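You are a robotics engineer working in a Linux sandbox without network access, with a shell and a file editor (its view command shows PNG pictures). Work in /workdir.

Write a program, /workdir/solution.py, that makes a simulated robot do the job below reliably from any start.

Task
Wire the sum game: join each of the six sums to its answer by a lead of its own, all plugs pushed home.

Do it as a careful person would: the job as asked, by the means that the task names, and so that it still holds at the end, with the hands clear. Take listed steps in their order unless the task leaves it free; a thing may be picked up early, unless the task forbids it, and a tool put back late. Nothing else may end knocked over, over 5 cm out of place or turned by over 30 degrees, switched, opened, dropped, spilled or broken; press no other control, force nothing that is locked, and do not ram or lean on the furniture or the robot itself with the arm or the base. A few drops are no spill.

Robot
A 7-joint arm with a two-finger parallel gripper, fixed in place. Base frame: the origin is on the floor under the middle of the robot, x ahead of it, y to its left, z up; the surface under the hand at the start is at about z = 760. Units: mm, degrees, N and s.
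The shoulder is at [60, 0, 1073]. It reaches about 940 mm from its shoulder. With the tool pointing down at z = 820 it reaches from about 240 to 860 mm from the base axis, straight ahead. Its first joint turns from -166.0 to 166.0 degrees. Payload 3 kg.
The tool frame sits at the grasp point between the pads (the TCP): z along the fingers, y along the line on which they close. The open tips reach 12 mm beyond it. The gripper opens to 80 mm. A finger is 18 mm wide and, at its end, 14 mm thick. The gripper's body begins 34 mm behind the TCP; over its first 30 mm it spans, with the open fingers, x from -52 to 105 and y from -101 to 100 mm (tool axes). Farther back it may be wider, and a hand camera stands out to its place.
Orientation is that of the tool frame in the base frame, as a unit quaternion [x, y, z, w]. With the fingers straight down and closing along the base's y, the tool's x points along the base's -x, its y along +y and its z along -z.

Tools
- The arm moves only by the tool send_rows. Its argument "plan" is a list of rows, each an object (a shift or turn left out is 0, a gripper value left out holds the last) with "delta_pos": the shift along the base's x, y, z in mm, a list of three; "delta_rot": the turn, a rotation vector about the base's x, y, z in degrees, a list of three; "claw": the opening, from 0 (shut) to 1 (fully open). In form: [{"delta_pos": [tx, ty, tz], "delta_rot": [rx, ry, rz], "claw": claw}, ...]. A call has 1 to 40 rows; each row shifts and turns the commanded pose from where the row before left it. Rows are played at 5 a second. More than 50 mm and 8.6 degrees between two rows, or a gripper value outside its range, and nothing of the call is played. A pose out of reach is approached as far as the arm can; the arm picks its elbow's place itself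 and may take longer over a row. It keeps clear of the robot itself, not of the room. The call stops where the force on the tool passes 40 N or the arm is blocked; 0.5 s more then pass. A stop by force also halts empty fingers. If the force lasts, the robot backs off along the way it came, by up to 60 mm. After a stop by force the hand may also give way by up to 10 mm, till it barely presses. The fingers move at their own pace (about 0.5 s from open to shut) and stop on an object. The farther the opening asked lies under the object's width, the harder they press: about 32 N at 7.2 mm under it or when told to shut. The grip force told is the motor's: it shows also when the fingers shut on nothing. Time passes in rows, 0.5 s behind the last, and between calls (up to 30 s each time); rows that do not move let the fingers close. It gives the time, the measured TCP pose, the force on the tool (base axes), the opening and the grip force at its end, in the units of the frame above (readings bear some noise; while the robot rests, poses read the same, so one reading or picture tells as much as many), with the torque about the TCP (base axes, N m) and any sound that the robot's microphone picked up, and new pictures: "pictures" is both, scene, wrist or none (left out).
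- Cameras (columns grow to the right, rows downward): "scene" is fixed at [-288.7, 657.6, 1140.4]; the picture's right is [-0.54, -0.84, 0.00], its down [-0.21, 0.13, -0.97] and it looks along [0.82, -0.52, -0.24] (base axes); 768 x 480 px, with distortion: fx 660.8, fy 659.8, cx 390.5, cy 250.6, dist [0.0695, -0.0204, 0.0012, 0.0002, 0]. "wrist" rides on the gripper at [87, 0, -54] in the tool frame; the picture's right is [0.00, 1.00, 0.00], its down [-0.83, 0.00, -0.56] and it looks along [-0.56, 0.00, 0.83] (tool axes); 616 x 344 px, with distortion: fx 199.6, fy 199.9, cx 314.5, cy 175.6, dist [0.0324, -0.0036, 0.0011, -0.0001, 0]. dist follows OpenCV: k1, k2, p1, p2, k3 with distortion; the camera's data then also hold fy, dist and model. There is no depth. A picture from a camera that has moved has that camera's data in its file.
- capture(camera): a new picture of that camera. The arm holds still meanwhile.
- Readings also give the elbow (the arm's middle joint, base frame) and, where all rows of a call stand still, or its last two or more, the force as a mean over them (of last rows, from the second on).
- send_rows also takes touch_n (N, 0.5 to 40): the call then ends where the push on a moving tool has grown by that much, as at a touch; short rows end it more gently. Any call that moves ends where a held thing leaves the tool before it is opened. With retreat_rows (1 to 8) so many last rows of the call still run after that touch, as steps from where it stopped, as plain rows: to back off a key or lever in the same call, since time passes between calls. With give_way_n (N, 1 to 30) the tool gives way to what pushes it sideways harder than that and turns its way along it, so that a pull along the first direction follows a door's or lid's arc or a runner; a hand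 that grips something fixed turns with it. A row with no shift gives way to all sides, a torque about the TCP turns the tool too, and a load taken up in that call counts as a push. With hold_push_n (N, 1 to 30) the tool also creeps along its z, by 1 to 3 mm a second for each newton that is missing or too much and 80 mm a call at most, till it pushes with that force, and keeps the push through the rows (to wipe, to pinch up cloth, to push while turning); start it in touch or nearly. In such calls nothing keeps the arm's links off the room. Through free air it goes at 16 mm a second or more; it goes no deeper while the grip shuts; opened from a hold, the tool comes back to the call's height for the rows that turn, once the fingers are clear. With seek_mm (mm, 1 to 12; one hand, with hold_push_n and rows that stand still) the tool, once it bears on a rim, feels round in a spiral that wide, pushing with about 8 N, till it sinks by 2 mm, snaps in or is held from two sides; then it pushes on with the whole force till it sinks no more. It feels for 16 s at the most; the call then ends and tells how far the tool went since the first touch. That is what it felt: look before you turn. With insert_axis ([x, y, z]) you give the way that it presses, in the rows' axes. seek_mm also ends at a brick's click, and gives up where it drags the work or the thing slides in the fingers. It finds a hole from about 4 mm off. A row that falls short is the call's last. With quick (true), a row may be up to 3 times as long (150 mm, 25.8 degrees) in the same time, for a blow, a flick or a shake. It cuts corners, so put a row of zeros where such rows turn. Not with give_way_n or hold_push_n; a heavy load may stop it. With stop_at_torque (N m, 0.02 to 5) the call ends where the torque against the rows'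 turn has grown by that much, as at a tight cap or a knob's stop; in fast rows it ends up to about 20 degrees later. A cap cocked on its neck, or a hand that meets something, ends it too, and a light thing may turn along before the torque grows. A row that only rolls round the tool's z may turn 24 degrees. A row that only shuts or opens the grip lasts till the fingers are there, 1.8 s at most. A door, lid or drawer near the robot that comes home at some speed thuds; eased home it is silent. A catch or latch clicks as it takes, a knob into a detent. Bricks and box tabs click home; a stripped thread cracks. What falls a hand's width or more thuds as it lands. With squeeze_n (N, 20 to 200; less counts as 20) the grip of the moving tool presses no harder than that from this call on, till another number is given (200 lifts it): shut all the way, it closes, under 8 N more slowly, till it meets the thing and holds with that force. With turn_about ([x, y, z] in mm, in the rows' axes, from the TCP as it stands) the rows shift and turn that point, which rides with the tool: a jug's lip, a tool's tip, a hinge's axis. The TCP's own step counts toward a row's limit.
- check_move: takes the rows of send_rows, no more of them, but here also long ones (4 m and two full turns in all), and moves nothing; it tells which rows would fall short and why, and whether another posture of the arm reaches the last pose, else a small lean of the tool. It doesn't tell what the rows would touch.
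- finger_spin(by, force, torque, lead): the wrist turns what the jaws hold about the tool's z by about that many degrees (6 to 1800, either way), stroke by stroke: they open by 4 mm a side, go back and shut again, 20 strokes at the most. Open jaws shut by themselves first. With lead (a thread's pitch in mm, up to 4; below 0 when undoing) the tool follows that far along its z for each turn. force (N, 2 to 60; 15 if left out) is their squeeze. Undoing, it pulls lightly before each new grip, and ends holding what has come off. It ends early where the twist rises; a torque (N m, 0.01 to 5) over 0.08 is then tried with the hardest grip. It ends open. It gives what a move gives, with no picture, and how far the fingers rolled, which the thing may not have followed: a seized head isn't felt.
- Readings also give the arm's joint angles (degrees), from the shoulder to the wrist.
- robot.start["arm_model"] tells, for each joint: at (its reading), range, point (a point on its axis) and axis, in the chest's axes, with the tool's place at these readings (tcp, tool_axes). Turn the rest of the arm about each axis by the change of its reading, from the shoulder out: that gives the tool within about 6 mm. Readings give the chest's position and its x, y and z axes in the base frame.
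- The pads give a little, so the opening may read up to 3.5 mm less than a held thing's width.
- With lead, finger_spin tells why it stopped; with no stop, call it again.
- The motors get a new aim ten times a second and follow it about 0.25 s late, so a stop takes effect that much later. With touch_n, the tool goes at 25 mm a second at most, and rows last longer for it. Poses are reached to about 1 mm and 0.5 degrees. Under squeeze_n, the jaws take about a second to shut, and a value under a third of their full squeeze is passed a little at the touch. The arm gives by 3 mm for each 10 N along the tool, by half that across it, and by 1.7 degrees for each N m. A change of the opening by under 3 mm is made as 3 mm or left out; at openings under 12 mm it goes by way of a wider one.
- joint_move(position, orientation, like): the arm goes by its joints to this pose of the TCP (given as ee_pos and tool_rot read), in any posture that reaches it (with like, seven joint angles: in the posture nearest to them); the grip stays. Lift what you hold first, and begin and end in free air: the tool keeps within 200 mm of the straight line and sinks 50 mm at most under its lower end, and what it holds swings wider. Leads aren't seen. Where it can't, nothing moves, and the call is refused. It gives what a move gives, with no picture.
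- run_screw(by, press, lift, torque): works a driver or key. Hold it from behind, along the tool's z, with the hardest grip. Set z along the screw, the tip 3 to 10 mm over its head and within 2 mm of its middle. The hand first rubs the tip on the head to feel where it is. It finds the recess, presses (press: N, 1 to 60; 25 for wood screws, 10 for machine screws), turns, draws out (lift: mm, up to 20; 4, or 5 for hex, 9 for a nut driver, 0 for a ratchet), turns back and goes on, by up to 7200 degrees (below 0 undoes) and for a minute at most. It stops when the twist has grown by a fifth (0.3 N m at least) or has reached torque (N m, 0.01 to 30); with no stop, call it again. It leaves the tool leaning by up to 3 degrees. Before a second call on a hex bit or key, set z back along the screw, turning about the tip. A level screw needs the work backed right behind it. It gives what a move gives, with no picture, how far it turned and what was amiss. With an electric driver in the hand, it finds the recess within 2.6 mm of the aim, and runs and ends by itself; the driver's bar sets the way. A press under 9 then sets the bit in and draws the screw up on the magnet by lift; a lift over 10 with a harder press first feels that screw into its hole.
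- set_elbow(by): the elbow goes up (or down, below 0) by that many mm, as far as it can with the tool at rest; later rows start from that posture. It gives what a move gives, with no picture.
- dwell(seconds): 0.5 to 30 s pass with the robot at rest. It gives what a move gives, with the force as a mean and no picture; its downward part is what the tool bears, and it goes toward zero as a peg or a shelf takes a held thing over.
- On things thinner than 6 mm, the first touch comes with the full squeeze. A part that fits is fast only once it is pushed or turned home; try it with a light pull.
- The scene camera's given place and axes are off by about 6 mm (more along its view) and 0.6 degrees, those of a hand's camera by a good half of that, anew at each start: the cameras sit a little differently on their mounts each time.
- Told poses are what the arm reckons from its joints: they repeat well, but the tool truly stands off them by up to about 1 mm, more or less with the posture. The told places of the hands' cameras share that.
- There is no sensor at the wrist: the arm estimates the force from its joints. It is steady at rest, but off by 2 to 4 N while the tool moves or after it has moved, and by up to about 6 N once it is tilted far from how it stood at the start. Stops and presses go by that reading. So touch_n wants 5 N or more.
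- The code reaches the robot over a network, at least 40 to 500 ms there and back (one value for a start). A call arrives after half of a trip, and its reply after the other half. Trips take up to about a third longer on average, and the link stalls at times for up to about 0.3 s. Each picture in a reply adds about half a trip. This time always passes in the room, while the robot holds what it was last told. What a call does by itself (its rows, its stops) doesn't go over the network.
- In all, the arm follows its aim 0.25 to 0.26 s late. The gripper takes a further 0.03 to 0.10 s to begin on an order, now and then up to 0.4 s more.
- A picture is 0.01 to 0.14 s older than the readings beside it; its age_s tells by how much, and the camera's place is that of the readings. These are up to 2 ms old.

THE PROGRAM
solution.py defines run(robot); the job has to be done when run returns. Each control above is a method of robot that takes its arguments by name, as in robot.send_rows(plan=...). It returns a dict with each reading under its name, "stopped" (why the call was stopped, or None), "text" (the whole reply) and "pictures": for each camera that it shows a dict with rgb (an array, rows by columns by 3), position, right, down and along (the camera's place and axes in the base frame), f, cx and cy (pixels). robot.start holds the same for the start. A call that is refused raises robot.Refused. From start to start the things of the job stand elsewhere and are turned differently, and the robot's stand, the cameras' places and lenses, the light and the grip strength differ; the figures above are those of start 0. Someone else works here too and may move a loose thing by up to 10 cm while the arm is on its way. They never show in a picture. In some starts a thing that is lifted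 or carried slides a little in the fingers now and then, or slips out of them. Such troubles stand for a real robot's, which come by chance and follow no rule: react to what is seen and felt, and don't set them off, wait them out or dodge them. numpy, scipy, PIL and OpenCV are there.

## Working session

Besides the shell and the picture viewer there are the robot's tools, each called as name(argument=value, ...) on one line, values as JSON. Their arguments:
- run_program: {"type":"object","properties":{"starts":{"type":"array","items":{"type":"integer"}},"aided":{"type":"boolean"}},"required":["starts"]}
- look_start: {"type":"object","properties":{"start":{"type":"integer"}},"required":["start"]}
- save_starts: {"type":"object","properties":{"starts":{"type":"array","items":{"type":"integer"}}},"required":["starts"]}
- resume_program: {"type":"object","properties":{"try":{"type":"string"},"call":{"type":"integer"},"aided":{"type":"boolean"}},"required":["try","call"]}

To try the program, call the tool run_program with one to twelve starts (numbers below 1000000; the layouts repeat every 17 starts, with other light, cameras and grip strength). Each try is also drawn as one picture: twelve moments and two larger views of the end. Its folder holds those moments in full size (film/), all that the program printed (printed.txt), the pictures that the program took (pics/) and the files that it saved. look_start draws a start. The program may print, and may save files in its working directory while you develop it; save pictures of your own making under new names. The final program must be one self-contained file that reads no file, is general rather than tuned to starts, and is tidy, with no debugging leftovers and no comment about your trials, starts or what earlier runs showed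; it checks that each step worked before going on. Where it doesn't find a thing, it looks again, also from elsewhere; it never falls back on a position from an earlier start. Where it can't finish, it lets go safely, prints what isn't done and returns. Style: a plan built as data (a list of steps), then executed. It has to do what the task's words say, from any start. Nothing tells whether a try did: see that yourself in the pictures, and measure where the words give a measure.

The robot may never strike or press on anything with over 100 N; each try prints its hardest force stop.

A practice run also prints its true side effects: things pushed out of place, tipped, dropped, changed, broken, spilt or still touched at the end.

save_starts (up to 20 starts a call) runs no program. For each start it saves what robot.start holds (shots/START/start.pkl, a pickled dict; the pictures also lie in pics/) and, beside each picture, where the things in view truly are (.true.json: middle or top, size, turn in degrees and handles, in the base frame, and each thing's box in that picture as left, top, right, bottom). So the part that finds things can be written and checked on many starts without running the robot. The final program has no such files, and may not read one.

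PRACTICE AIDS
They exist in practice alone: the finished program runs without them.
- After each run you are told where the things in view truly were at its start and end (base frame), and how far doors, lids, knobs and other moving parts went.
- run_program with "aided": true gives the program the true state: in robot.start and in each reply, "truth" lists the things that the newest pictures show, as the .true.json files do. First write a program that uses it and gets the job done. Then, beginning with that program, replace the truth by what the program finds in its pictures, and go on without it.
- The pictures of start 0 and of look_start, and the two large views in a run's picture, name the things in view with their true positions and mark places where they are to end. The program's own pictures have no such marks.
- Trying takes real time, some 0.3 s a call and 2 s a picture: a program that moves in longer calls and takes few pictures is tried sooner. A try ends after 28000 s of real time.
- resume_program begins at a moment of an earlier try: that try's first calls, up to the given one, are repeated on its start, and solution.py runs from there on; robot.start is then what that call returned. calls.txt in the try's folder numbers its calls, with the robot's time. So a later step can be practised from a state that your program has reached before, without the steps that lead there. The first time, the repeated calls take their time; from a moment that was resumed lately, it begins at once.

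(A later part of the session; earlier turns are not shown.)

```bash
cd /workdir; cat src/f_work.py
```

```text
# ---------------------------------------------------------------- the steps

TRAVEL, CORDS_TAUT = 110.0, 190.0
GENTLE, FIRM, PRESS = 20, 200, 32.0
LOOSE_OPENING = 15.0
BOX_VIEWS = (((0, 110), 85, 150, 0), ((0, 85), 30, 165, 28), ((0, 0), 0, 160, 30), ((0, 0), 0, 260, 10),
             ((0, -85), -30, 165, 28), ((0, -110), -75, 150, 0))


class Worker:
    """The steps of the job. Each one checks its result and raises Trouble if it is not as it should be."""

    def __init__(self, robot):
        self.arm = Arm(robot)
        self.bench = None
        self.grip = None
        self.held = None
        self.sightings = []
        self.proud = 0.0
        self.not_home = set()

    @property
    def top_z(self):
        return self.bench.box.origin[2] if self.bench else TABLE_Z + 45

    # ---- looking

    def travel(self, goal, height=TRAVEL, **options):
        self.arm.travel(goal, self.top_z + height, **options)

    def look_at(self, target, heading, distance, tilt=25.0):
        self.travel(viewpoint(target, heading, distance, tilt), opening=None if self.held else FULL_OPENING)
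        if not self.held:
            self.arm.untwist()
        return self.arm.look()

    def look_out(self):
        """A first frame of the box, from high up, and a view that shows all of it."""
        arm, top, start = self.arm, self.top_z, heading_of(self.arm.position)
        arm.grip(FULL_OPENING)
        for bearing in start + np.array([0, -35, 35, 70, 0, -70]):
            arm.swing(Pose(level(bearing) * 600 + UP * (top + 235), bearing + 180, 20))
            box = place_box(arm.look(), top, 4)
            if box:
                view = self.look_at(box.origin, box.heading + 180, 300, 15)
                box = place_box(view, top, 10)
            if box:
                return box, view
        raise Trouble("the box is not to be seen")

    def survey(self):
        """Finds the box, the mat and the leads, and returns the sums with their sockets."""
        self.bench = None
        box, overview = self.look_out()
        views = [self.look_at(box.world(xy), box.heading + 180 + turn, distance, tilt)
                 for xy, turn, distance, tilt in BOX_VIEWS]
        for _ in range(2):
            self.arm.mount, box, error = calibrate(views, box)
        if error > 0.8:
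            raise Trouble("the views of the box do not agree")
        top = map_top(views, box)
        pairs = read_pairs(top, box)
        overview.remount(self.arm.mount)
        ends = [self.look_at(box.world((-30, side * 265), -BOX_HEIGHT), box.heading + 180 + side * 15, 280)
                for side in (-1, 1)]
        self.bench = Bench(box, top, *find_mat([overview, views[3]] + ends, box))
        for view, side in zip(ends, (-1, 1)):
            self.note_plugs(view, side)
            for plug in self.bench.lying:
                tint = tint_of_plug(view, self.bench.white, plug)
                if (self.bench.side_of(plug.front) == side and plug.score > 0.72
                        and all(np.linalg.norm(tint - lead.tint) > 0.3 for lead in self.bench.leads)):
                    self.bench.leads.append(Lead(tint, plug.front))
        if len(self.bench.leads) != len(pairs):
            raise Trouble(f"{len(self.bench.leads)} leads are seen for {len(pairs)} sums")
        return pairs

    def note_plugs(self, view, side):
        """Notes the plugs and cords that lie on one half of the mat."""
        bench = self.bench
        sheet = Sheet(bench.mat.lifted(BODY_RADIUS), MAT_HALF / (1, 2) - 3, 1.5, (0, side * MAT_HALF[1] / 2))
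        alike = likeness(view, bench.white) * (1 - box_outline(view, bench.box))
        bench.strewn = np.vstack([bench.strewn[bench.box.local(bench.strewn)[:, 1] * side < 0],
                                  sheet.points[view.sample(alike * view.clear(), sheet.points) > 0.6]])
        fits = [fit_lying(view, likeness(view, bench.white, tint_of_plug(view, bench.white, plug)), plug)
                for plug in spot_plugs(view, alike, sheet, 0.75)]
        bench.lying = [plug for plug in bench.lying if bench.side_of(plug.front) != side]
        bench.lying += [plug for plug in fits if plug.score > 0.65 and not bench.on_box(plug.at(BODY / 2), 12)]

    def follow_box(self, view):
        """Brings the box's frame up to date from a view, and from others if need be; returns how far it moved."""
        bench = self.bench
        box = track_box(view, bench.box, bench.top)
        for turn in (0, -40, 40):
            if box is None:
                view = self.look_at(bench.box.origin, bench.box.heading + 180 + turn, 230, 15)
                guesses = (bench.box, spot_box(view, bench.box.origin[2]))
                box = next(filter(None, (track_box(view, guess, bench.top) for guess in guesses if guess)), None)
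        if box is None:
            raise Trouble("the box is not to be seen")
        moved = np.linalg.norm(box.world(SOCKETS) - bench.box.world(SOCKETS), axis=1).max()
        bench.box = box
        return moved

    def loose_plugs(self, view, lead, centre, reach):
        """The lead's plugs that lie within reach of a point, on the mat or on the box."""
        bench, plugs = self.bench, []
        alike = likeness(view, bench.white, lead.tint)
        pixels = np.stack(np.indices(alike.shape)[::-1], -1).astype(float)
        for socket in lead.sockets:
            alike = alike * (1 - silhouette(view, Plug(bench.socket(socket), -UP), pixels))
        on_box = box_outline(view, bench.box)
        for frame, mask, shown in ((bench.mat, alike, 1 - on_box), (bench.box, widened(alike), on_box)):
            sheet = Sheet(frame.lifted(BODY_RADIUS), (reach, reach), 1.5, frame.local(centre))
            fits = [fit_lying(view, mask, plug) for plug in spot_plugs(view, mask * shown, sheet)]
            plugs += [plug for plug in fits if plug.score > 0.62 and bench.on_mat(plug.at(BODY / 2), 8.0)
                      and bench.on_box(plug.at(BODY / 2)) == (frame is bench.box)]
        return sorted(plugs, key=lambda plug: -plug.score)[:2 - len(lead.sockets)]

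    def find(self, lead):
        """The lead's loose plug that is easiest to take, and the grip for it."""
        bench = self.bench
        side = bench.side_of(lead.place)
        places = [(lead.place, 15 * side), (bench.mat.world((0, side * 250)), -45 * side), (bench.box.origin, 0),
                  (bench.mat.world((0, -side * 250)), -15 * side), (bench.mat.world((-100, 0)), 40)]
        for place, turn in places:
            view = self.look_at(place, bench.mat.heading + 180 + turn, 260)
            bench.box = track_box(view, bench.box, bench.top) or bench.box
            self.note_plugs(view, bench.side_of(place))
            choices = [(plug, bench.best_grip(plug)) for plug in self.loose_plugs(view, lead, place, 200)]
            choices = [(plug, grip) for plug, grip in choices if grip]
            if choices:
                return min(choices, key=lambda choice: (GRIPS.index(choice[1]), bench.mat.local(choice[0].front)[0]))
        raise Trouble("no plug of the lead is seen where it can be taken")

    def see_held(self, view, lead):
        plug = fit_held(view, likeness(view, self.bench.white, lead.tint), self.held)
        if self.arm.opening < 9.0 or plug.score < 0.5:
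            raise Trouble("the plug is no longer held by its body")
        return plug

    def sight(self, view, lead):
        """Notes where the front of the plug that stands in the fingers shows, with no cord before it."""
        front = fit_rim(view, view.from_tool(self.see_held(view, lead).front))
        self.sightings = self.sightings[-1:] + [(front - view.tcp) @ view.tool]

    def inspect(self):
        """Looks at the box from three places, and takes the sockets whose plugs have come out off their leads."""
        bench = self.bench
        views = [self.look_at(bench.box.world((0, y), BODY / 2), bench.box.heading + 180, 220, 0)
                 for y in (-125, 0, 125)]
        self.follow_box(views[1])
        bare = see_through(views, bench.box, bench.top)
        for lead in bench.leads:
            lead.sockets = [socket for socket in lead.sockets if bare[socket] < 0.4]

    # ---- handling

    def take(self, lead, socket):
        """Takes a loose plug of the lead by its rear; one that lies badly for that is first moved."""
        for _ in range(4):
            if self.pick(lead):
                return
            self.put_down(lead, socket)
        raise Trouble("the plug does not come to lie well")

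    def pick(self, lead):
        """Lifts a loose plug of the lead; True if it is held so that it can be stood up."""
        arm, bench = self.arm, self.bench
        plug, grip = self.find(lead)
        for _ in range(3):
            lead.place = plug.front
            self.travel(grip.pose(plug).shifted(UP * 60), opening=PICK_OPENING)
            near = self.loose_plugs(arm.look(), lead, plug.front, 70)
            if not near:
                raise Trouble("the plug is not where it was seen")
            before, plug = plug, min(near, key=lambda other: np.linalg.norm(other.front - plug.front))
            still = np.linalg.norm(plug.front - before.front) < 15 and plug.axis @ before.axis > 0.9
            if still and bench.allows(grip, plug):
                break
            grip = bench.best_grip(plug)
            if grip is None:
                raise Trouble("there is no room to take the plug")
        else:
            raise Trouble("the plug does not lie still")
        pose = grip.pose(plug)
        arm.go(pose.shifted(UP * 40), pose.shifted(UP * 8), step=15.0)
        arm.go(pose.shifted(UP * 6))
        for _ in range(2):
            if arm.position[2] > pose.position[2] + 2.0:
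                arm.lower(arm.position[2] - pose.position[2] + 3.0, 7.0)
        short = arm.position[2] - pose.position[2]
        arm.grip(0.0, squeeze_n=GENTLE)
        if arm.opening < 2.0:
            arm.grip(PICK_OPENING)
            bench.missed.append(pose)
            raise Trouble("the fingers did not get hold of the plug")
        aligned = Plug(plug.front, level(pose.heading + 180 * (abs(grip.turn) > 90)))
        self.grip, self.held = grip, aligned.in_tool(arm.position, arm.axes)
        self.held.front[1] = 0.0
        bench.lying = [other for other in bench.lying if other.distance(plug.at(BODY / 2)) > BODY_RADIUS]
        arm.lift(50.0)
        return grip.by_rear and short < 2.6 and 9.5 < arm.opening < 12.5

    def put_down(self, lead, socket):
        """Lays the held plug where it is easy to take again."""
        arm, bench = self.arm, self.bench
        grip = Grip(self.grip.tilt, 180 * (abs(self.grip.turn) > 90))
        anchor = (lead.sockets + [socket])[0]
        side = bench.side_of(bench.socket(anchor) if lead.sockets else arm.position)
        spot = bench.free_spot(side, anchor, grip, lead.spots)
        lead.spots.append(spot)
        self.travel(grip.pose(spot).shifted(UP * 30))
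        arm.lower(30.0, 7.0, step=3.0)
        arm.grip(PICK_OPENING)
        self.held, lead.place = None, spot.front
        arm.lift(50.0)

    def stand_up(self, lead, socket):
        """Strokes the pin along an end wall of the box, so that the plug swings in line with the fingers."""
        arm, bench = self.arm, self.bench
        side = bench.side_of(arm.position)
        for _ in range(3):
            wall, heading = bench.wall(side)
            self.travel(Pose(wall + UP * TRAVEL - level(heading) * 10, heading, 20.0))
            view = arm.look()
            seen = self.see_held(view, lead)
            if self.follow_box(view) < 15.0:
                break
        wall, heading = bench.wall(side)
        ahead, pivot = level(heading), pad_exit(self.grip.tilt)
        length = np.linalg.norm(seen.at(-PIN) - pivot) - 1.5

        def pose(done, back=0.0):
            slope = np.radians(self.grip.tilt + (90 - self.grip.tilt) * done)
            out = 2 + length * np.cos(slope) + back - 0.6 * done
            height = -20 + 14 * done + length * np.sin(slope) - 1.3 * back / np.tan(slope)
            return Pose(wall - ahead * out + UP * height - tool_axes(heading, 0) @ pivot, heading)

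        self.travel(pose(0, 4).shifted(UP * 45 - ahead * 5))
        arm.go(pose(0, 4), step=8.0)
        arm.move(*[pose(done) for done in np.linspace(0, 1, 13)], step=2.0, squeeze_n=GENTLE)
        arm.go(arm.aim.shifted(-ahead * 6), step=3.0, squeeze_n=FIRM)
        self.held = Plug(STANDING.front + (0, 0, length - 30), STANDING.axis)
        arm.lift(40.0)
        lead.place, self.sightings = wall - ahead * 40, []
        self.sight(arm.look(), lead)
        if abs(self.sightings[0][2] - STANDING.front[2]) > 9.0:
            raise Trouble("the plug did not stand up")

    def lay_out(self, lead, socket):
        """Lifts the lead till its other plug hangs free, and lays that one down on the way to the socket."""
        if lead.sockets:
            return
        arm, bench = self.arm, self.bench
        heading = arm.aim.heading
        foot = bench.mat.world((-89, bench.side_of(arm.position) * 340))
        start, end = foot + level(heading) * 35, bench.socket(socket) - UP * BOX_HEIGHT
        arm.go(arm.aim.shifted(UP * 40), Pose(start + UP * 350, heading), step=20.0)
        arm.robot.dwell(seconds=1.0)
        arc = ((0, 310), (45, 270), (100, 220), (150, 170), (180, 146))
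        arm.go(*[Pose(start + unit(end - start) * way + UP * height, heading) for way, height in arc], step=15.0)
        lead.place = foot + unit(end - foot) * 40
        bench.lying.append(Plug(lead.place + UP * BODY_RADIUS, unit(foot - end)))

    def over(self, point, heading):
        """The pose that brings the tip of the held plug to a point."""
        return Pose(point - tool_axes(heading, 0) @ self.held.at(-PIN), heading)

    @property
    def tip(self):
        return self.held.from_tool(self.arm.position, self.arm.axes).at(-PIN)

    def insert(self, lead, socket):
        """Feels the pin into a socket and pushes it in as far as it goes with ease."""
        arm, bench = self.arm, self.bench
        heading, misses = bench.approach(socket, arm.aim.heading), []
        for _ in range(5):
            self.travel(Pose(bench.landing(socket, heading) + UP * TRAVEL, heading))
            view = arm.look()
            self.sight(view, lead)
            if self.follow_box(view) > 8.0:
                continue
            hole = Frame(self.gauge(socket, heading), heading)
            self.sweep(hole)
            if self.probe(hole, misses) and self.seat(hole):
                arm.grip(LOOSE_OPENING)
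                self.held = None
                lead.sockets.append(socket)
                return
        raise Trouble("the pin does not find the hole")

    def gauge(self, socket, heading):
        """Sets the pin on the top beside a socket to learn how the plug sits in the hand; returns the hole's place.

        Of the last three sightings of the plug, one that disagrees with the others is left out. A front that is a
        little off its usual place means that the plug is held off it; only what goes beyond that is a lean.
        """
        arm, bench = self.arm, self.bench
        hover = UP * (max(front[2] for front in self.sightings) + PIN + 7.0) + level(heading) * 3.5
        self.travel(Pose(bench.landing(socket, heading) + hover, heading))
        arm.go(Pose(bench.beside(socket, heading) + hover, heading), step=7.0)
        arm.sink(3.0)
        if not arm.touch(20):
            raise Trouble("the pin did not meet the box")
        view = arm.look()
        bench.box = track_box(view, bench.box, bench.top) or bench.box
        hole = bench.socket(socket)
        eye, length = (view.position - view.tcp) @ view.tool, view.tcp[2] - hole[2] - PIN
        fronts = [eye + (front - eye) * (length - eye[2]) / (front[2] - eye[2]) for front in self.sightings]
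        fronts = np.array(fronts + [(fit_rim(view, view.from_tool(fronts[-1])) - view.tcp) @ view.tool])
        gaps = np.linalg.norm(fronts[:, None] - fronts, axis=-1)
        front = fronts[gaps[gaps.sum(1).argmin()] < 1.8].mean(0)
        lever = (front - self.grip.pivot) * (1, 0, 1)
        self.held = Plug(front, unit(lever - np.clip(lever * (1, 0, 0), -1.3, 1.3)))
        arm.lift(arm.lag + 2.0)
        if abs(self.held.axis[0]) > np.sin(np.radians(12.0)):
            raise Trouble("the plug does not stand straight in the fingers")
        disc = fit_disc(view, hole)
        return disc if disc is not None and np.linalg.norm(disc - hole) < 1.5 else hole

    def sweep(self, hole):
        """Strokes the pin outwards all round a socket, just above the top: a cord under the plug would keep it out."""
        stroke = ((0, 7.0), (0, 1.4), (0, 1.4), (17, 1.4), (17, 1.4), (17, 7.0))
        poses = [self.over(hole.world(level(way)[:2] * reach, height), hole.heading)
                 for way in range(0, 360, 60) for reach, height in stroke]
        self.arm.go(self.arm.aim.shifted(UP * 5.0), *poses, poses[0], step=6.0)

    def probe(self, hole, misses):
        """Dips the pin at the likeliest places round the origin of `hole`; True once it sinks in."""
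        arm = self.arm
        for _ in range(5):
            arm.settle(self.over(hole.world(next_probe(misses), 2.0), hole.heading))
            arm.sink(4.5)
            if self.tip[2] < hole.origin[2] - 1.1:
                return True
            misses.append(hole.local(self.tip))
            arm.lift(4.5)
        return False

    def seat(self, hole):
        """Rights a plug whose tip is in the hole and works it in; True if it is in, else it is lifted out."""
        arm, length = self.arm, self.held.front[2] - self.grip.pivot[2]
        depth, middle = hole.origin[2] - self.tip[2], hole.world(hole.local(self.tip) * (0, 1))
        self.held = Plug(self.held.at(length) + length * STANDING.axis, STANDING.axis)
        flush = self.over(middle, hole.heading)
        arm.move(flush.shifted(-UP * (depth + 1.0)), step=1.5)
        for sway in (2.0, 4.0, 0.0):
            depth = flush.position[2] - arm.push(12.0, flush.position[2] - PIN - 3.0)
            if depth > 6.5 or not sway:
                break
            loop = [level(hole.heading) * np.cos(turn) + level(hole.heading + 90) * np.sin(turn) * 0.4
                    for turn in np.arange(12) * np.pi / 4]
            arm.move(*[flush.shifted(sway * way - UP * (depth + 3.0)) for way in loop + [np.zeros(3)]])
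            arm.sink(-arm.lag)
        if 6.2 < depth < PIN + 3.0:
            self.proud = max(PIN - depth, 0.0)
            return True
        arm.lift(depth + 3.0)
        return False

    def press(self, lead, socket):
        """Presses the plug just seated home. If it stays proud, a cord is caught under it, and is combed out."""
        across, along = self.bench.box.heading + 180, self.arm.aim.heading
        home = self.bear_down(lead, socket, self.proud)
        for heading, way in itertools.product((across, along), (1, -1)):
            if not home:
                self.comb(socket, heading, way)
                home = self.bear_down(lead, socket, 2.0)
        if not home:
            self.not_home.add(socket)

    def bear_down(self, lead, socket, proud):
        """Pushes on the shoulder of a plug that stands so much proud; True if it goes home and doesn't spring back."""
        arm, level_z = self.arm, self.bench.socket(socket)[2] + BODY + FINGERTIP
        home, gap = arm.aim.shifted(UP * (level_z - arm.aim.position[2])), proud
        for slant, height in ((0.2, proud), (0.3, 0.0), (0.1, 0.0)):
            if not self.clasp(home, height + 1.8):
                break
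            gap = arm.push(PRESS, level_z - 4.0, slant) - level_z
            springy = arm.position[2] - level_z - gap > 0.6
            arm.grip(LOOSE_OPENING)
            if -1.8 < gap < (4.8 if springy else 3.0):
                return not springy
        self.tug(lead, socket, home.shifted(UP * (np.clip(gap, 0.0, 6.0) - 9.0)))
        return gap < 3.0

    def comb(self, socket, heading, way):
        """Draws the fingertips along the top on both sides of a plug, forwards or backwards."""
        foot, ahead = Pose(self.bench.socket(socket) + UP * (FINGERTIP + 1.0), heading), level(heading) * way * PAD_HALF
        above, start, end = foot.shifted(UP * 30.0), foot.shifted(-ahead), foot.shifted(ahead)
        self.arm.move(above, start.shifted(UP * 20.0), start, start, end, end, end.shifted(UP * 20.0), above,
                      step=4.0, opening=LOOSE_OPENING + 3.0)
        self.arm.go(above)

    def clasp(self, home, height):
        """Shuts the fingers on a plug's strain relief, which is thinner than its body and thicker than its cord."""
        arm = self.arm
        for _ in range(5):
            arm.move(home.shifted(UP * height), step=4.0)
            arm.grip(0.0, squeeze_n=GENTLE)
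            width = arm.opening
            if 5.5 < width < 9.0:
                return True
            arm.grip(LOOSE_OPENING)
            height += 3.0 if width >= 9.0 else -3.0
            if height < -1.5:
                break
        return False

    def tug(self, lead, socket, pose):
        """Tries with a light pull whether a plug is fast in its socket; one that is not is drawn out."""
        arm = self.arm
        arm.move(pose, step=3.0, touch_n=10.0)
        arm.grip(0.0, squeeze_n=FIRM)
        arm.aim = arm.pose
        arm.sink(-2.5)
        if arm.opening > 5.5 and arm.lag < -1.6:
            arm.sink(-arm.lag)
            arm.grip(LOOSE_OPENING)
            return
        lead.sockets.remove(socket)
        self.held = STANDING if arm.opening > 5.5 else None
        raise Trouble("the plug does not go home")

    def back_off(self, lead, socket):
        """Rises from a plug while the fingers open, and on till a cord that hangs on a pad would pull.

        Such a cord is slackened, and stripped off by a step to the side.
        """
        arm = self.arm

        def pose(height, aside=0.0):
            return Pose(self.bench.socket(socket) + UP * height + level(heading + 90) * aside, heading)

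        heading = arm.aim.heading
        for height, opening in ((50, LOOSE_OPENING), (58, 40), (76, 60), (95, FULL_OPENING)):
            arm.go(pose(height), step=6.0, opening=opening)
        for aside in (0, 55, -55, 80, -80):
            if aside:
                arm.go(arm.aim.shifted(UP * (self.top_z + 65 - arm.aim.position[2])), pose(65, aside), pose(95, aside),
                       step=12.0)
            if arm.move(pose(CORDS_TAUT, aside), step=5.0, touch_n=4.0):
                return
        arm.go(pose(TRAVEL))
        raise Trouble("a cord hangs on the hand")

    # ---- getting out of trouble

    def recover(self, lead, socket):
        """Gets the hand clear and empty after a step has failed. What resists a lift is let go where it is."""
        arm = self.arm
        for _ in range(2):
            try:
                if self.held and arm.opening > 2.0:
                    start = arm.aim
                    if not arm.move(start.shifted(UP * 30.0), step=3.0, touch_n=7.0):
                        arm.move(start, step=3.0)
                        break
                    self.put_down(lead, socket)
                break
            except Trouble as trouble:
                print(f"putting the plug down: {trouble}")
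        self.withdraw()

    def withdraw(self):
        """Lets go, and raises the hand clear of the cords."""
        arm, self.held = self.arm, None
        with contextlib.suppress(Trouble):
            arm.aim = arm.pose
            arm.grip(max(arm.opening, LOOSE_OPENING))
            arm.move(arm.aim.shifted(UP * max(self.top_z + TRAVEL + 30.0 - arm.position[2], 0.0)), step=12.0)
            arm.untwist()


def next_probe(misses):
    """Where to dip the pin next, given where it has missed. A plug that is not quite upright has its tip ahead."""
    grid = np.stack(np.mgrid[-6:6.1:0.2, -6:6.1:0.2], -1)
    chance = (1 + np.sum(((grid + (0.4, 0.0)) / (1.7, 0.8)) ** 2, -1)) ** -2.5
    for miss in misses:
        chance *= 1 - 0.95 * np.exp(-(np.linalg.norm(grid - miss, axis=-1) / 1.0) ** 4)
    chance = ndimage.gaussian_filter(chance, 2.5)
    return grid[np.unravel_index(chance.argmax(), chance.shape)]
```

```bash
cd /workdir; cat src/a_core.py src/g_run.py
```

```text
"""Wire the sum game: read the sums, then join each one to its answer by a lead.

A plug lies flat but has to go in upright. It is taken by its rear with the hand
leaning, stood up in the fingers by stroking its pin along an end wall of the box,
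felt into its socket and pressed home on its shoulder. Units: mm, degrees, N.
"""
import contextlib
import itertools
import operator
import re
from dataclasses import dataclass, field

import cv2
import numpy as np
from scipy import ndimage
from scipy.optimize import least_squares
from scipy.spatial import ConvexHull
from scipy.spatial.transform import Rotation

UP = np.array([0.0, 0.0, 1.0])
TABLE_Z = 760.0

# The box, in its own frame: x towards the sums, y along the rows to the left.
BOX_HALF = np.array([74.0, 153.0])
BOX_HEIGHT = 35.5
SUMS, ANSWERS = range(6), range(6, 13)
SOCKETS = np.array([(22.0, 49.0 * (2.5 - i)) for i in range(6)]
                   + [(-22.0, 42.0 * (3 - i)) for i in range(7)])
LABELS = SOCKETS + [(31.0 if i in SUMS else -31.0, 0.0) for i in range(13)]
DISC_RADIUS = 8.0
MAT_HALF = np.array([124.0, 415.0])

# A lead: pin, body and strain relief of each plug, and how far the cord lies out from a socket without a pull.
PIN, BODY, RELIEF, BODY_RADIUS = 14.0, 25.0, 10.0, 6.0
CORD_REACH = 208.0

# The hand, in the tool frame.
FINGERTIP, PAD_HALF = 12.0, 9.0
WRIST_BACK, WRIST_REACH = 210.0, 782.0
SHOULDER = np.array([60.0, 0.0, 1073.0])
FULL_OPENING = 80.0


class Trouble(Exception):
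    """A step did not work out; it may be tried again."""


def unit(vector):
    vector = np.asarray(vector, float)
    return vector / np.linalg.norm(vector)


def level(heading):
    """The horizontal unit vector of a heading."""
    return np.array([np.cos(np.radians(heading)), np.sin(np.radians(heading)), 0.0])


def heading_of(vector):
    return float(np.degrees(np.arctan2(vector[1], vector[0])))


def wrap(angle):
    return (angle + 180.0) % 360.0 - 180.0


def tool_axes(heading, tilt):
    """Tool axes with the camera towards a heading; a positive tilt lifts the camera side."""
    ahead, sin, cos = level(heading), np.sin(np.radians(tilt)), np.cos(np.radians(tilt))
    x, z = ahead * cos + UP * sin, ahead * sin - UP * cos
    return np.column_stack([x, np.cross(z, x), z])


@dataclass
class Pose:
    """A place of the TCP, with the heading of the camera side and the hand's tilt."""
    position: np.ndarray
    heading: float
    tilt: float = 0.0

    @property
    def axes(self):
        return tool_axes(self.heading, self.tilt)

    @property
    def wrist(self):
        return self.position - WRIST_BACK * self.axes[:, 2]

    @property
    def roll(self):
        """About what the last joint reads in this pose."""
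        return wrap(heading_of(self.wrist - SHOULDER) + 225.0 - self.heading) - 45.0

    @property
    def unwound_heading(self):
        """The heading, counted in such a way that turning to it stays within the last joint's range."""
        return heading_of(self.wrist - SHOULDER) + 180.0 - self.roll

    @property
    def feasible(self):
        """Within reach and within the last joint's range, and with the wrist not stretched straight."""
        outward = self.wrist - SHOULDER
        lean = self.tilt * np.cos(np.radians(self.heading - heading_of(outward)))
        return np.linalg.norm(outward) < WRIST_REACH and -195.0 < self.roll < 108.0 and lean < 16.0

    def shifted(self, shift):
        return Pose(self.position + shift, self.heading, self.tilt)


@dataclass
class Frame:
    """A level frame: its origin and the heading of its x axis."""
    origin: np.ndarray
    heading: float

    @property
    def axes(self):
        return np.array([level(self.heading), level(self.heading + 90.0)])

    def world(self, xy, height=0.0):
        return self.origin + np.asarray(xy, float) @ self.axes + height * UP

    def local(self, point):
        return (np.asarray(point, float) - self.origin) @ self.axes.T

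    def lifted(self, height):
        return Frame(self.origin + height * UP, self.heading)


def fit_frame(local, world):
    """The level frame that best carries points of its own onto world points."""
    a, b = local - local.mean(0), (world - world.mean(0))[:, :2]
    heading = np.degrees(np.arctan2(np.sum(a[:, 0] * b[:, 1] - a[:, 1] * b[:, 0]), np.sum(a * b)))
    turned = Frame(np.zeros(3), heading)
    return Frame(world.mean(0) - turned.world(local.mean(0)), heading)


class View:
    """A wrist picture with its camera. `mount` corrects the told camera pose: a shift and a turn."""

    def __init__(self, picture, reading, mount):
        self.picture = picture
        self.rgb = picture["rgb"]
        self.tcp = np.array(reading["ee_pos"], float)
        self.tool = Rotation.from_quat(reading["tool_rot"]).as_matrix()
        self.opening = reading["grip_width"]
        self.remount(mount)

    def remount(self, mount):
        told = np.column_stack([self.picture[axis] for axis in ("right", "down", "along")])
        self.position = np.asarray(self.picture["position"], float) + told @ mount[:3]
        self.axes = told @ Rotation.from_rotvec(np.radians(mount[3:6])).as_matrix()

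    def project(self, points):
        """Pixels of world points; far outside the picture for points out of view."""
        x, y, z = np.moveaxis((np.asarray(points, float) - self.position) @ self.axes, -1, 0)
        z = np.maximum(z, 0.3 * np.hypot(x, y) + 1e-6)
        x, y = x / z, y / z
        k1, k2, p1, p2, k3 = self.picture["dist"]
        r2 = x * x + y * y
        bend = np.minimum(r2, 4.0)
        gain = 1 + bend * (k1 + bend * (k2 + bend * k3))
        u = x * gain + 2 * p1 * x * y + p2 * (r2 + 2 * x * x)
        v = y * gain + p1 * (r2 + 2 * y * y) + 2 * p2 * x * y
        return np.stack([self.picture["cx"] + self.picture["f"] * u,
                         self.picture["cy"] + self.picture["fy"] * v], -1)

    def from_tool(self, points):
        return self.tcp + np.asarray(points, float) @ self.tool.T

    def clear(self):
        """1 where the picture is not covered by the fingers."""
        mask = np.ones(self.rgb.shape[:2], np.float32)
        gap = self.opening / 2
        tip = list(itertools.product((-11, 11), (gap - 1, gap + 17), (-10, 14)))
        root = list(itertools.product((-12, 14), (gap + 8, gap + 36), (-36, -22)))
        for side, part in itertools.product((-1, 1), (tip, tip[::2] + root)):
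            corners = self.project(self.from_tool(np.array(part) * (1, side, 1)))
            cv2.fillConvexPoly(mask, cv2.convexHull(corners.astype(np.int32)), 0.0)
        return mask

    def sample(self, image, points):
        """An image's values at a grid of world points; 0 out of view."""
        pixels = self.project(points).astype(np.float32)
        return cv2.remap(image.astype(np.float32), pixels[..., 0], pixels[..., 1], cv2.INTER_LINEAR)


class Sheet:
    """A grid of points on a level frame, laid out like a map: x up, y to the left."""

    def __init__(self, frame, half, step, centre=(0.0, 0.0)):
        self.frame, self.step = frame, step
        count = np.round(np.asarray(half, float) / step).astype(int)
        self.corner = np.asarray(centre, float) + count * step
        self.shape = tuple(2 * count + 1)
        self.xy = self.local(np.stack(np.indices(self.shape), -1))
        self.points = frame.world(self.xy)

    def local(self, cells):
        return self.corner - np.asarray(cells, float) * self.step

    def cells(self, xy):
        return (self.corner - np.asarray(xy, float)) / self.step


class Arm:
    """Moves the hand through poses and keeps the latest readings."""

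    def __init__(self, robot):
        self.robot = robot
        self.reading = robot.start
        self.aim = self.pose
        self.mount = np.zeros(6)

    @property
    def position(self):
        return np.array(self.reading["ee_pos"], float)

    @property
    def axes(self):
        return Rotation.from_quat(self.reading["tool_rot"]).as_matrix()

    @property
    def pose(self):
        x, y, z = self.axes.T
        return Pose(self.position, heading_of(np.cross(UP, y)) + 0.0, float(np.degrees(np.arctan2(x[2], -z[2]))))

    @property
    def opening(self):
        return self.reading["grip_width"]

    @property
    def force(self):
        return np.array(self.reading["contact_force"], float)

    @property
    def lag(self):
        """How far the hand stays above its aim. It gives by about 1 mm for each 3 N that it bears."""
        return self.position[2] - self.aim.position[2]

    def rows(self, poses, step):
        """Rows that lead through the poses, at most `step` mm each."""
        rows, last, axes = [], self.aim, self.aim.axes
        if Rotation.from_matrix(axes @ self.axes.T).magnitude() > np.radians(2.0):
            axes = self.axes
        for pose in poses:
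            shift = pose.position - last.position
            turn, lean = pose.unwound_heading - last.unwound_heading, pose.tilt - last.tilt
            count = int(np.ceil(max(np.linalg.norm(shift) / step, np.hypot(turn, lean) / 8.0, 1e-6)))
            for part in np.arange(1, count + 1) / count:
                following = tool_axes(last.heading + part * turn, last.tilt + part * lean)
                rotation = np.degrees(Rotation.from_matrix(following @ axes.T).as_rotvec())
                rotation *= min(1.0, 8.5 / (np.linalg.norm(rotation) + 1e-9))
                rows.append({"delta_pos": (shift / count).tolist(), "delta_rot": rotation.tolist()})
                axes = Rotation.from_rotvec(np.radians(rotation)).as_matrix() @ axes
            last = pose
        return rows

    def send(self, rows, **options):
        """Plays rows; True if nothing stopped them."""
        try:
            self.reading = self.robot.send_rows(plan=rows, **options)
        except self.robot.Refused as refusal:
            self.aim = self.pose
            raise Trouble(f"a move was refused: {refusal}") from refusal
        if self.reading["stopped"]:
            self.aim = self.pose
        return not self.reading["stopped"]

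    def move(self, *poses, step=35.0, opening=None, **options):
        """Goes through the poses; True if it was not stopped on the way."""
        rows = self.rows(poses, step)
        if opening is not None:
            rows[0]["claw"] = opening / FULL_OPENING
        if not all(self.send(rows[first:first + 40], **options) for first in range(0, len(rows), 40)):
            return False
        self.aim = poses[-1]
        return True

    def go(self, *poses, **options):
        """Goes through the poses in free air."""
        if not self.move(*poses, **options):
            raise Trouble(f"the arm was stopped: {self.reading['stopped']}")
        error = self.position - poses[-1].position
        self.aim = self.aim.shifted(0.5 * error)
        if np.linalg.norm(error) > 6.0:
            self.aim = self.pose
            raise Trouble("the arm fell short of a pose")

    def travel(self, goal, height, **options):
        """Goes to a goal by way of a height; wide turns are made with the hand upright."""
        start = self.aim
        first = start.shifted(UP * max(height - start.position[2], 0.0))
        last = goal.shifted(UP * max(height - goal.position[2], 0.0))
        poses = [first]
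        if abs(goal.unwound_heading - start.unwound_heading) > 60.0:
            way = last.position - first.position
            poses += [Pose(first.position + 0.2 * way, start.heading, min(start.tilt, 10.0)),
                      Pose(first.position + 0.8 * way, goal.heading, min(goal.tilt, 10.0))]
        self.go(*poses, last, goal, **options)

    def swing(self, pose):
        """Goes to a pose in free air by the joints, so that it ends with the elbow up and the upper arm untwisted."""
        posture = [heading_of(pose.wrist), 25.0, 0.0, 100.0, 0.0, 70.0, pose.roll]
        try:
            self.reading = self.robot.joint_move(position=pose.position.tolist(), like=posture,
                                                 orientation=Rotation.from_matrix(pose.axes).as_quat().tolist())
            self.aim = self.pose
        except self.robot.Refused:
            self.go(pose)

    def untwist(self):
        if abs(self.reading["joint angles"][2]) > 50.0:
            self.swing(self.pose)

    def lower(self, depth, force, step=1.5):
        """Lowers the hand till it meets a force; True if it did."""
        return not self.move(self.aim.shifted(-UP * depth), step=step, touch_n=force)

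    def settle(self, pose):
        """Goes to a pose nearby, and corrects what it is off to the side."""
        for _ in range(3):
            self.go(pose, step=6.0)
            if np.linalg.norm((self.position - pose.position)[:2]) < 0.35:
                break

    def sink(self, depth):
        """Lowers the aim, whatever the hand bears on."""
        self.move(self.aim.shifted(-UP * depth), step=2.0)

    def touch(self, depth):
        """Lowers the hand by single millimetres till it bears lightly on something; True if it does."""
        for _ in range(depth):
            if self.lag < 1.6:
                self.sink(1.0)
        return self.lag >= 1.6

    def push(self, force, floor, slant=0.2):
        """Pushes straight down till it bears a force or reaches a floor, then eases off; returns the height reached.

        The loaded arm creeps away from its base, which would jam a pin; `slant` and the felt side force undo that.
        """
        start, idle, aside = self.aim, self.force, np.zeros(3)
        inward = -unit(start.position * (1, 1, 0))
        for _ in range(14):
            load = self.force - idle
            if load[2] > force - 2.0 or self.position[2] < floor:
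                break
            lag = self.lag + min((force - load[2]) / 2.4, 3.5)
            aside += 0.08 * load * (1, 1, 0)
            self.move(start.shifted(aside + inward * slant * lag + UP * (self.position[2] - start.position[2] - lag)),
                      step=2.0)
        height = self.position[2]
        self.move(start.shifted(UP * (height - start.position[2])), step=2.5)
        return height

    def lift(self, height, **options):
        self.go(self.aim.shifted(UP * height), step=12.0, **options)

    def grip(self, opening, **options):
        self.send([{"claw": opening / FULL_OPENING}, {}], **options)

    def look(self):
        self.reading = self.robot.dwell(seconds=0.5)
        picture = self.robot.capture(camera="wrist")["pictures"]["wrist"]
        return View(picture, self.reading, self.mount)


def viewpoint(target, heading, distance, tilt=25.0):
    """A pose within reach whose camera looks at a point from a distance, well clear of the fingers."""
    in_tool = np.array([87.0, 0.0, -54.0]) + distance * unit([-0.42, 0.0, 0.91])
    for lean in np.arange(tilt, -11.0, -5.0):
        pose = Pose(np.asarray(target, float) - tool_axes(heading, lean) @ in_tool, heading, lean)
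        if pose.feasible:
            return pose
    outward = pose.wrist - SHOULDER
    return pose.shifted(unit(outward) * min(WRIST_REACH - np.linalg.norm(outward), 0.0))


# ---------------------------------------------------------------- the plan

ATTEMPTS, ROUNDS = 4, 3
PLUG_IN = (Worker.take, Worker.stand_up, Worker.lay_out, Worker.insert, Worker.press, Worker.back_off)


@dataclass
class Step:
    """Putting one plug of a lead into one socket, by a series of the worker's actions."""
    name: str
    lead: Lead
    socket: int
    actions: tuple
    after: tuple = ()

    @property
    def done(self):
        return self.socket in self.lead.sockets

    @property
    def due(self):
        return not self.done and all(step.done for step in self.after)


def make_plan(bench, pairs):
    """Outer sockets go first, and pairs close together last, for their cords fall along the rows.

    Each lead starts at the socket nearest to its end of the box, and front leads go first.
    """
    def nearest_first(lead, sockets):
        return sorted(sockets, key=lambda socket: -bench.side_of(lead.place) * SOCKETS[socket][1])

    def lateness(pair):
        first, second = SOCKETS[list(pair[1:])]
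        return np.linalg.norm(first - second) < 100.0, -max(abs(first[1]), abs(second[1]))

    def cost(leads):
        return sum((BOX_HALF[1] - bench.side_of(lead.place) * SOCKETS[nearest_first(lead, sockets)[0]][1]) ** 2
                   - 0.01 * turn * bench.mat.local(lead.place)[0]
                   for turn, (lead, (_, *sockets)) in enumerate(zip(leads, pairs)))

    pairs, plan = sorted(pairs, key=lateness), []
    for lead, (text, *sockets) in zip(min(itertools.permutations(bench.leads), key=cost), pairs):
        first, second = nearest_first(lead, sockets)
        plan.append(Step(f"the first plug for {text}", lead, first, PLUG_IN))
        plan.append(Step(f"the second plug for {text}", lead, second, PLUG_IN, after=(plan[-1],)))
    return plan


def carry_out(worker, step):
    for _ in range(ATTEMPTS):
        try:
            for action in step.actions:
                action(worker, step.lead, step.socket)
            return
        except Trouble as trouble:
            print(f"{step.name}: {trouble}")
            worker.recover(step.lead, step.socket)
            if step.done:
                return


def draw_up_plan(worker):
    """The plan for what the worker sees; an empty one if the scene cannot be made out."""
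    for _ in range(ATTEMPTS):
        try:
            pairs = worker.survey()
            return make_plan(worker.bench, pairs)
        except Trouble as trouble:
            print(f"looking round: {trouble}")
            worker.withdraw()
    return []


def check(worker):
    """Lets the worker look over the plugs; True if it could."""
    try:
        worker.inspect()
        return True
    except Trouble as trouble:
        print(f"checking the plugs: {trouble}")
        return False


def run(robot):
    worker = Worker(robot)
    plan, checked = draw_up_plan(worker), False
    for _ in range(ROUNDS if plan else 0):
        for step in plan:
            if step.due:
                carry_out(worker, step)
        checked = check(worker)
        if checked and all(step.done for step in plan):
            break
    worker.withdraw()
    undone = [step.name for step in plan if not step.done or step.socket in worker.not_home]
    if not checked:
        undone.append("the last look at the plugs" if plan else "all the sums")
    print(f"Not done: {', '.join(undone)}." if undone else "All sums are joined to their answers.")
```

```bash
cd /workdir; cat dev/x8.py; cat dev/hooks.py; for s in 113 209 202; do echo == $s; cat runs/032_start$s/printed.txt | tail -5; grep -n "back_off\|to4\|follow_box\|!!" runs/032_start$s/log.txt | cut -c1-200; done
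```

```text
_plan = make_plan
def make_plan(bench, pairs): return _plan(bench, pairs)[:2]
def hook_test(w):
    arm, b = w.arm, w.bench
    for heading, shift in ((b.box.heading - 90, 62), (b.box.heading + 90, 70)):
        def at(x, y, z): return Pose(b.box.world((x, y), z), heading)
        w.travel(at(35, 10, 60), opening=80)
        arm.go(at(35, 10, 15), step=6.0)
        arm.go(at(35 - shift, 10, 15), step=6.0)
        arm.go(at(35 - shift, 10, 50), step=6.0); arm.look()
        w.cur = 0
        keep = b.socket
        b.socket = lambda i: b.box.world((35 - shift, 10))
        try: w.back_off(b.leads[0], 0)
        except Trouble as t: print('T', t)
        del b.socket
        w.follow_box(arm.look())
        w.follow_box(w.look_at(b.box.origin, b.box.heading + 180, 230, 15))
_move = Arm.move
def move(s, *a, **k):
    r = _move(s, *a, **k)
    if k.get('touch_n') == 4.0: s.look()
    return r
Arm.move = move
Worker.inspect = hook_test


# ---- practice only
import pickle, traceback, functools
np.set_printoptions(precision=1, suppress=True, linewidth=200)
LOG = open('log.txt', 'w', buffering=1)
def log(*a): print(*a, file=LOG)
_print = print
def print(*a, **k):
    if 'file' not in k: log('!!', *a)
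    _print(*a, **k)
class Spy:
    def __init__(s, robot):
        s.r = robot; s.start = robot.start; s.Refused = robot.Refused; s.n = 0; s.last = robot.start; s.calls = 0; s.truth = None; s.tag = ''
    def send_rows(s, **k):
        L = s.last = s.r.send_rows(**k); s.calls += 1
        o = ' '.join(f'{a[:2]}{b:g}' for a, b in k.items() if a != 'plan')
        log(f"   #{s.calls} t{L['time_s']:.0f} n{len(k['plan'])} dz{sum(r.get('delta_pos', (0, 0, 0))[2] for r in k['plan']):.1f} p{L['ee_pos']} F{L['contact_force']} w{L['grip_width']} q{[round(q) for q in L['joint angles']]} {o} {(L['stopped'] or '')[:60]} {L.get('sound') or ''}")
        return L
    def joint_move(s, **k):
        try: L = s.last = s.r.joint_move(**k)
        except s.Refused as e: log('!! JOINT refused', e); raise
        finally: s.calls += 1
        log(f"   JOINT #{s.calls} t{L['time_s']:.0f} p{L['ee_pos']} q{[round(q) for q in L['joint angles']]} {L['stopped']}")
        return L
    def dwell(s, **k):
        L = s.last = s.r.dwell(**k); s.calls += 1
        return L
    def capture(s, **k):
        L = s.r.capture(**k); s.calls += 1; s.truth = L.get('truth')
        c = dict(L['pictures'][k['camera']]); c['rgb'] = cv2.imencode('.png', c['rgb'])[1]
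        w = WORKER[0]
        pickle.dump(dict(cam=c, reading={a: s.last[a] for a in ('ee_pos', 'tool_rot', 'grip_width')}, truth=s.truth, mount=w.arm.mount, tag=s.tag, state=state(w)), open(f'v{s.n:03d}.pkl', 'wb'))
        near = ''
        if s.truth and w.held:
            R = w.arm.axes
            for t in s.truth:
                if t['name'].endswith('plug') and np.linalg.norm(np.array(t['centre']) - w.arm.position) < 35:
                    near += f" {t['name']} in tool {(np.array(t['centre']) - w.arm.position) @ R} tilt {t.get('tilt')}"
        log(f'   #{s.calls} pic v{s.n:03d}{near}'); s.n += 1
        return L
WORKER = []
def state(w):
    b = w.bench
    if b is None: return None
    return dict(box=(b.box.origin, b.box.heading), mat=(b.mat.origin, b.mat.heading), white=b.white, leads=[(l.tint, l.place, list(l.sockets)) for l in b.leads],
                lying=[(p.front, p.axis) for p in b.lying], held=w.held and (w.held.front, w.held.axis), grip=w.grip and (w.grip.tilt, w.grip.turn), lead=getattr(w, 'cur', None), more=dict(sightings=list(w.sightings)), strewn=b.strewn[::4])
def brief(x):
    b = WORKER[0].bench
    if isinstance(x, Pose): return 'Pose'
    if isinstance(x, Plug):
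        if np.linalg.norm(x.front) < 100: return f'Held({x.front} a{np.degrees(np.arctan2(x.axis[0], x.axis[2])):.1f} s{x.score:.2f})'
        return f'Plug({b.box.local(x.front)} z{x.front[2] - b.box.origin[2]:.1f} h{wrap(x.heading - b.box.heading):.0f} s{x.score:.2f})'
    if isinstance(x, (list, tuple)): return '[' + ', '.join(map(brief, x)) + ']'
    if isinstance(x, Frame): return f'Frame({x.origin} {x.heading:.1f})'
    if isinstance(x, Lead): return f'Lead{[id(l) for l in b.leads].index(id(x))}{x.tint}'
    if isinstance(x, float): return f'{x:.2f}'
    return str(x)
def watch(owner, name, step=False):
    f = getattr(owner, name) if owner else globals()[name]
    @functools.wraps(f)
    def g(*a, **k):
        if step:
            w = a[0]; w.arm.robot.tag = name; log(f'== {name}', brief(a[1:]), f'#{w.arm.robot.calls}')
            if len(a) > 1 and isinstance(a[1], Lead): w.cur = [id(l) for l in w.bench.leads].index(id(a[1]))
        r = f(*a, **k)
        if r is not None: log(f'  > {name}', brief(r))
        return r
    setattr(owner, name, g) if owner else globals().__setitem__(name, g)
for n in ('survey', 'pick', 'put_down', 'stand_up', 'lay_out', 'insert', 'press', 'back_off', 'tug', 'recover', 'inspect'): watch(Worker, n, True)
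for n in ('find', 'loose_plugs', 'follow_box', 'seat', 'bear_down'): watch(Worker, n)
_comb = Worker.comb
def comb(s, socket, heading, way):
    log('  > COMB', socket, round(wrap(heading - s.bench.box.heading)), way); return _comb(s, socket, heading, way)
Worker.comb = comb
_clasp = Worker.clasp
def clasp(s, home, height):
    n = s.arm.robot.calls; r = _clasp(s, home, height); log('  > CLASP', r, (s.arm.robot.calls - n + 1) // 3, round(s.arm.position[2] - home.position[2], 1), s.arm.opening); return r
Worker.clasp = clasp
_gauge = Worker.gauge
def gauge(s, *a):
    try: return _gauge(s, *a)
    finally: log('  > gauged', brief(s.held), np.round(s.sightings, 1).tolist())
Worker.gauge = gauge
_probe = Worker.probe
def probe(s, hole, misses):
    r = _probe(s, hole, misses); log('  > PROBES', len(misses), np.array(misses).tolist() and np.round(misses, 1).tolist(), 'hit', r and hole.local(s.tip)); return r
Worker.probe = probe
_push = Arm.push
def push(s, force, floor, *a):
    r = _push(s, force, floor, *a); log('  > REBOUND', force, round(s.position[2] - r, 1)); log('  > PUSH', force, round(r - WORKER[0].bench.box.origin[2] - 37, 1)); return r
Arm.push = push
_press = Worker.press
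def press(s, lead, socket):
    try: return _press(s, lead, socket)
    finally: pickle.dump(s.bench.top, open('top.pkl', 'wb'))
Worker.press = press
_inspect = Worker.inspect
def inspect(s):
    try: return _inspect(s)
    finally:
        log('  > FILLED', sorted(s.bench.filled))
        for t in s.arm.robot.truth or []:
            if t['name'].endswith('plug'):
                c = np.array(t['centre']); d = s.bench.box.local(c) - SOCKETS; k = np.linalg.norm(d, axis=1).argmin()
                log('  > END', t['name'], k, d[k], round(c[2] - s.bench.box.origin[2], 1), t.get('tilt'))
Worker.inspect = inspect
PLUG_IN = (Worker.take, Worker.stand_up, Worker.lay_out, Worker.insert, Worker.press, Worker.back_off)
for n in ('fit_held', 'place_box'): watch(None, n)
_see = see_through
def see_through(*a):
    r = _see(*a); log('  > BARE', np.round(r, 2).tolist()); return r
watch(Bench, 'free_spot')
_init = Worker.__init__
def init(s, robot): WORKER.append(s); s.bench = None; _init(s, robot)
Worker.__init__ = init
_run = run
def run(robot):
    spy = Spy(robot)
    try: _run(spy)
    except Exception:
        log(traceback.format_exc()); _print(traceback.format_exc()[-600:])
    if WORKER[0].bench: pickle.dump(WORKER[0].bench.top, open('top.pkl', 'wb'))
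== 113
All sums are joined to their answers.
46:  > follow_box 0.08
61:  > follow_box 0.11
106:== back_off [Lead2[ 0.7 -0.8], 12] #96
111:   #101 t190 n19 dz94.9 p[472.8, 365.9, 995.3] F[-0.8, 1.1, -2.3] w79.6 q[63, 6, -22, 124, 3, 51, 85] to4  
132:  > follow_box 0.62
145:  > follow_box 0.37
189:== back_off [Lead2[ 0.7 -0.8], 1] #162
194:   #167 t315 n19 dz94.9 p[362.7, 537.8, 995.7] F[-0.2, 1.0, -3.3] w80.0 q[79, 17, -20, 109, 7, 56, 101] to4  
201:== back_off [Lead0[-0.  0.], 0] #175
206:   #180 t342 n20 dz95.3 p[374.0, 458.7, 915.9] F[-0.3, 2.8, -2.9] w80.0 q[52, 14, 3, 126, -1, 41, -79] to4 stopped in row 5: the force on the tool changed by as much a 
209:   #184 t353 n19 dz94.8 p[411.8, 496.6, 996.0] F[-0.4, 1.9, -4.1] w80.0 q[50, 15, 5, 111, -2, 55, -79] to4  
212:  > follow_box 5.38
215:  > follow_box 0.24
221:== back_off [Lead0[-0.  0.], 0] #197
226:   #202 t386 n20 dz95.0 p[371.0, 450.4, 915.6] F[-0.2, 1.7, -3.1] w80.0 q[75, 13, -20, 127, 7, 40, 96] to4 stopped in row 5: the force on the tool changed by as much a 
229:   #206 t394 n20 dz95.1 p[333.6, 411.6, 923.4] F[0.6, 2.5, -2.5] w80.0 q[76, 4, -19, 138, 2, 39, 100] to4 stopped in row 7: the force on the tool changed by as much a 
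232:   #210 t405 n19 dz94.6 p[409.5, 489.4, 995.6] F[0.8, 2.3, -2.2] w80.0 q[70, 14, -17, 112, 5, 54, 96] to4  
235:  > follow_box 2.25
238:  > follow_box 0.35
241:!! All sums are joined to their answers.
== 209
All sums are joined to their answers.
44:  > follow_box 0.61
59:  > follow_box 0.13
105:== back_off [Lead2[ 0.7 -0.7], 12] #94
110:   #99 t153 n20 dz95.3 p[593.5, 124.7, 996.3] F[0.4, 1.3, -1.9] w79.9 q[34, 5, -21, 124, 3, 51, 101] to4  
130:  > follow_box 0.74
143:  > follow_box 0.59
191:== back_off [Lead2[ 0.7 -0.7], 1] #163
196:   #168 t260 n19 dz94.8 p[636.6, 325.0, 995.3] F[-0.3, 1.5, -2.7] w79.9 q[44, 24, -16, 98, 8, 59, 89] to4  
203:== back_off [Lead0[-0.  0.], 0] #176
208:   #181 t283 n20 dz95.3 p[587.7, 262.1, 915.8] F[-0.2, 0.2, -1.9] w79.6 q[20, 19, 6, 118, -3, 44, -62] to4 stopped in row 6: the force on the tool changed by as much a 
211:   #185 t291 n19 dz94.7 p[642.7, 260.3, 996.7] F[0.9, 1.2, -2.6] w79.6 q[18, 20, 7, 104, -2, 57, -64] to4  
214:  > follow_box 5.23
217:  > follow_box 0.74
223:== back_off [Lead0[-0.  0.], 0] #198
228:   #203 t320 n20 dz95.2 p[580.7, 258.5, 915.1] F[0.1, 2.3, -1.6] w79.9 q[47, 19, -21, 120, 10, 43, 110] to4 stopped in row 5: the force on the tool changed by as much a 
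231:   #207 t326 n19 dz95.0 p[526.5, 256.9, 918.4] F[0.8, 0.3, -3.0] w80.1 q[50, 11, -21, 130, 6, 40, 114] to4 stopped in row 6: the force on the tool changed by as much a 
234:   #211 t336 n19 dz94.5 p[637.0, 257.7, 996.0] F[-0.5, 1.1, -1.9] w79.9 q[43, 20, -20, 105, 8, 57, 109] to4  
237:  > follow_box 0.57
240:  > follow_box 0.65
243:!! All sums are joined to their answers.
== 202
All sums are joined to their answers.
44:  > follow_box 0.42
59:  > follow_box 0.13
102:== back_off [Lead0[ 0.7 -0.7], 12] #91
107:   #96 t158 n19 dz94.8 p[472.7, 436.1, 995.3] F[0.6, -0.5, 0.5] w79.8 q[80, 16, -35, 112, 11, 55, 84] to4  
127:  > follow_box 0.31
140:  > follow_box 0.54
187:== back_off [Lead0[ 0.7 -0.7], 1] #159
192:   #164 t268 n19 dz94.9 p[363.2, 608.1, 994.8] F[-1.4, -0.5, -0.8] w80.1 q[86, 29, -27, 92, 15, 62, 75] to4  
199:== back_off [Lead0[ 0.7 -0.7], 0] #172
204:   #177 t292 n20 dz95.3 p[373.2, 528.3, 907.1] F[-0.9, 1.2, 0.5] w79.8 q[60, 23, 0, 113, 0, 44, -76] to4 stopped in row 4: the force on the tool changed by as much a 
207:   #181 t300 n19 dz95.0 p[412.7, 567.2, 995.6] F[-0.9, 0.6, 0.8] w80.1 q[57, 25, 2, 96, -1, 59, -77] to4  
210:  > follow_box 0.68
213:  > follow_box 0.18
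219:== back_off [Lead0[ 0.7 -0.7], 0] #194
224:   #199 t329 n20 dz95.0 p[367.6, 523.7, 913.5] F[-0.1, 0.5, -0.7] w80.1 q[88, 24, -29, 114, 16, 46, 94] to4 stopped in row 5: the force on the tool changed by as much a 
227:   #203 t336 n20 dz95.0 p[329.6, 483.6, 919.5] F[0.3, -0.8, -2.2] w80.1 q[91, 15, -30, 125, 11, 42, 98] to4 stopped in row 6: the force on the tool changed by as much a 
230:   #207 t346 n19 dz94.9 p[406.2, 562.6, 996.3] F[0.2, -1.5, -1.0] w80.1 q[83, 26, -28, 97, 14, 61, 95] to4  
233:  > follow_box 3.05
236:  > follow_box 0.52
237:!! All sums are joined to their answers.
```

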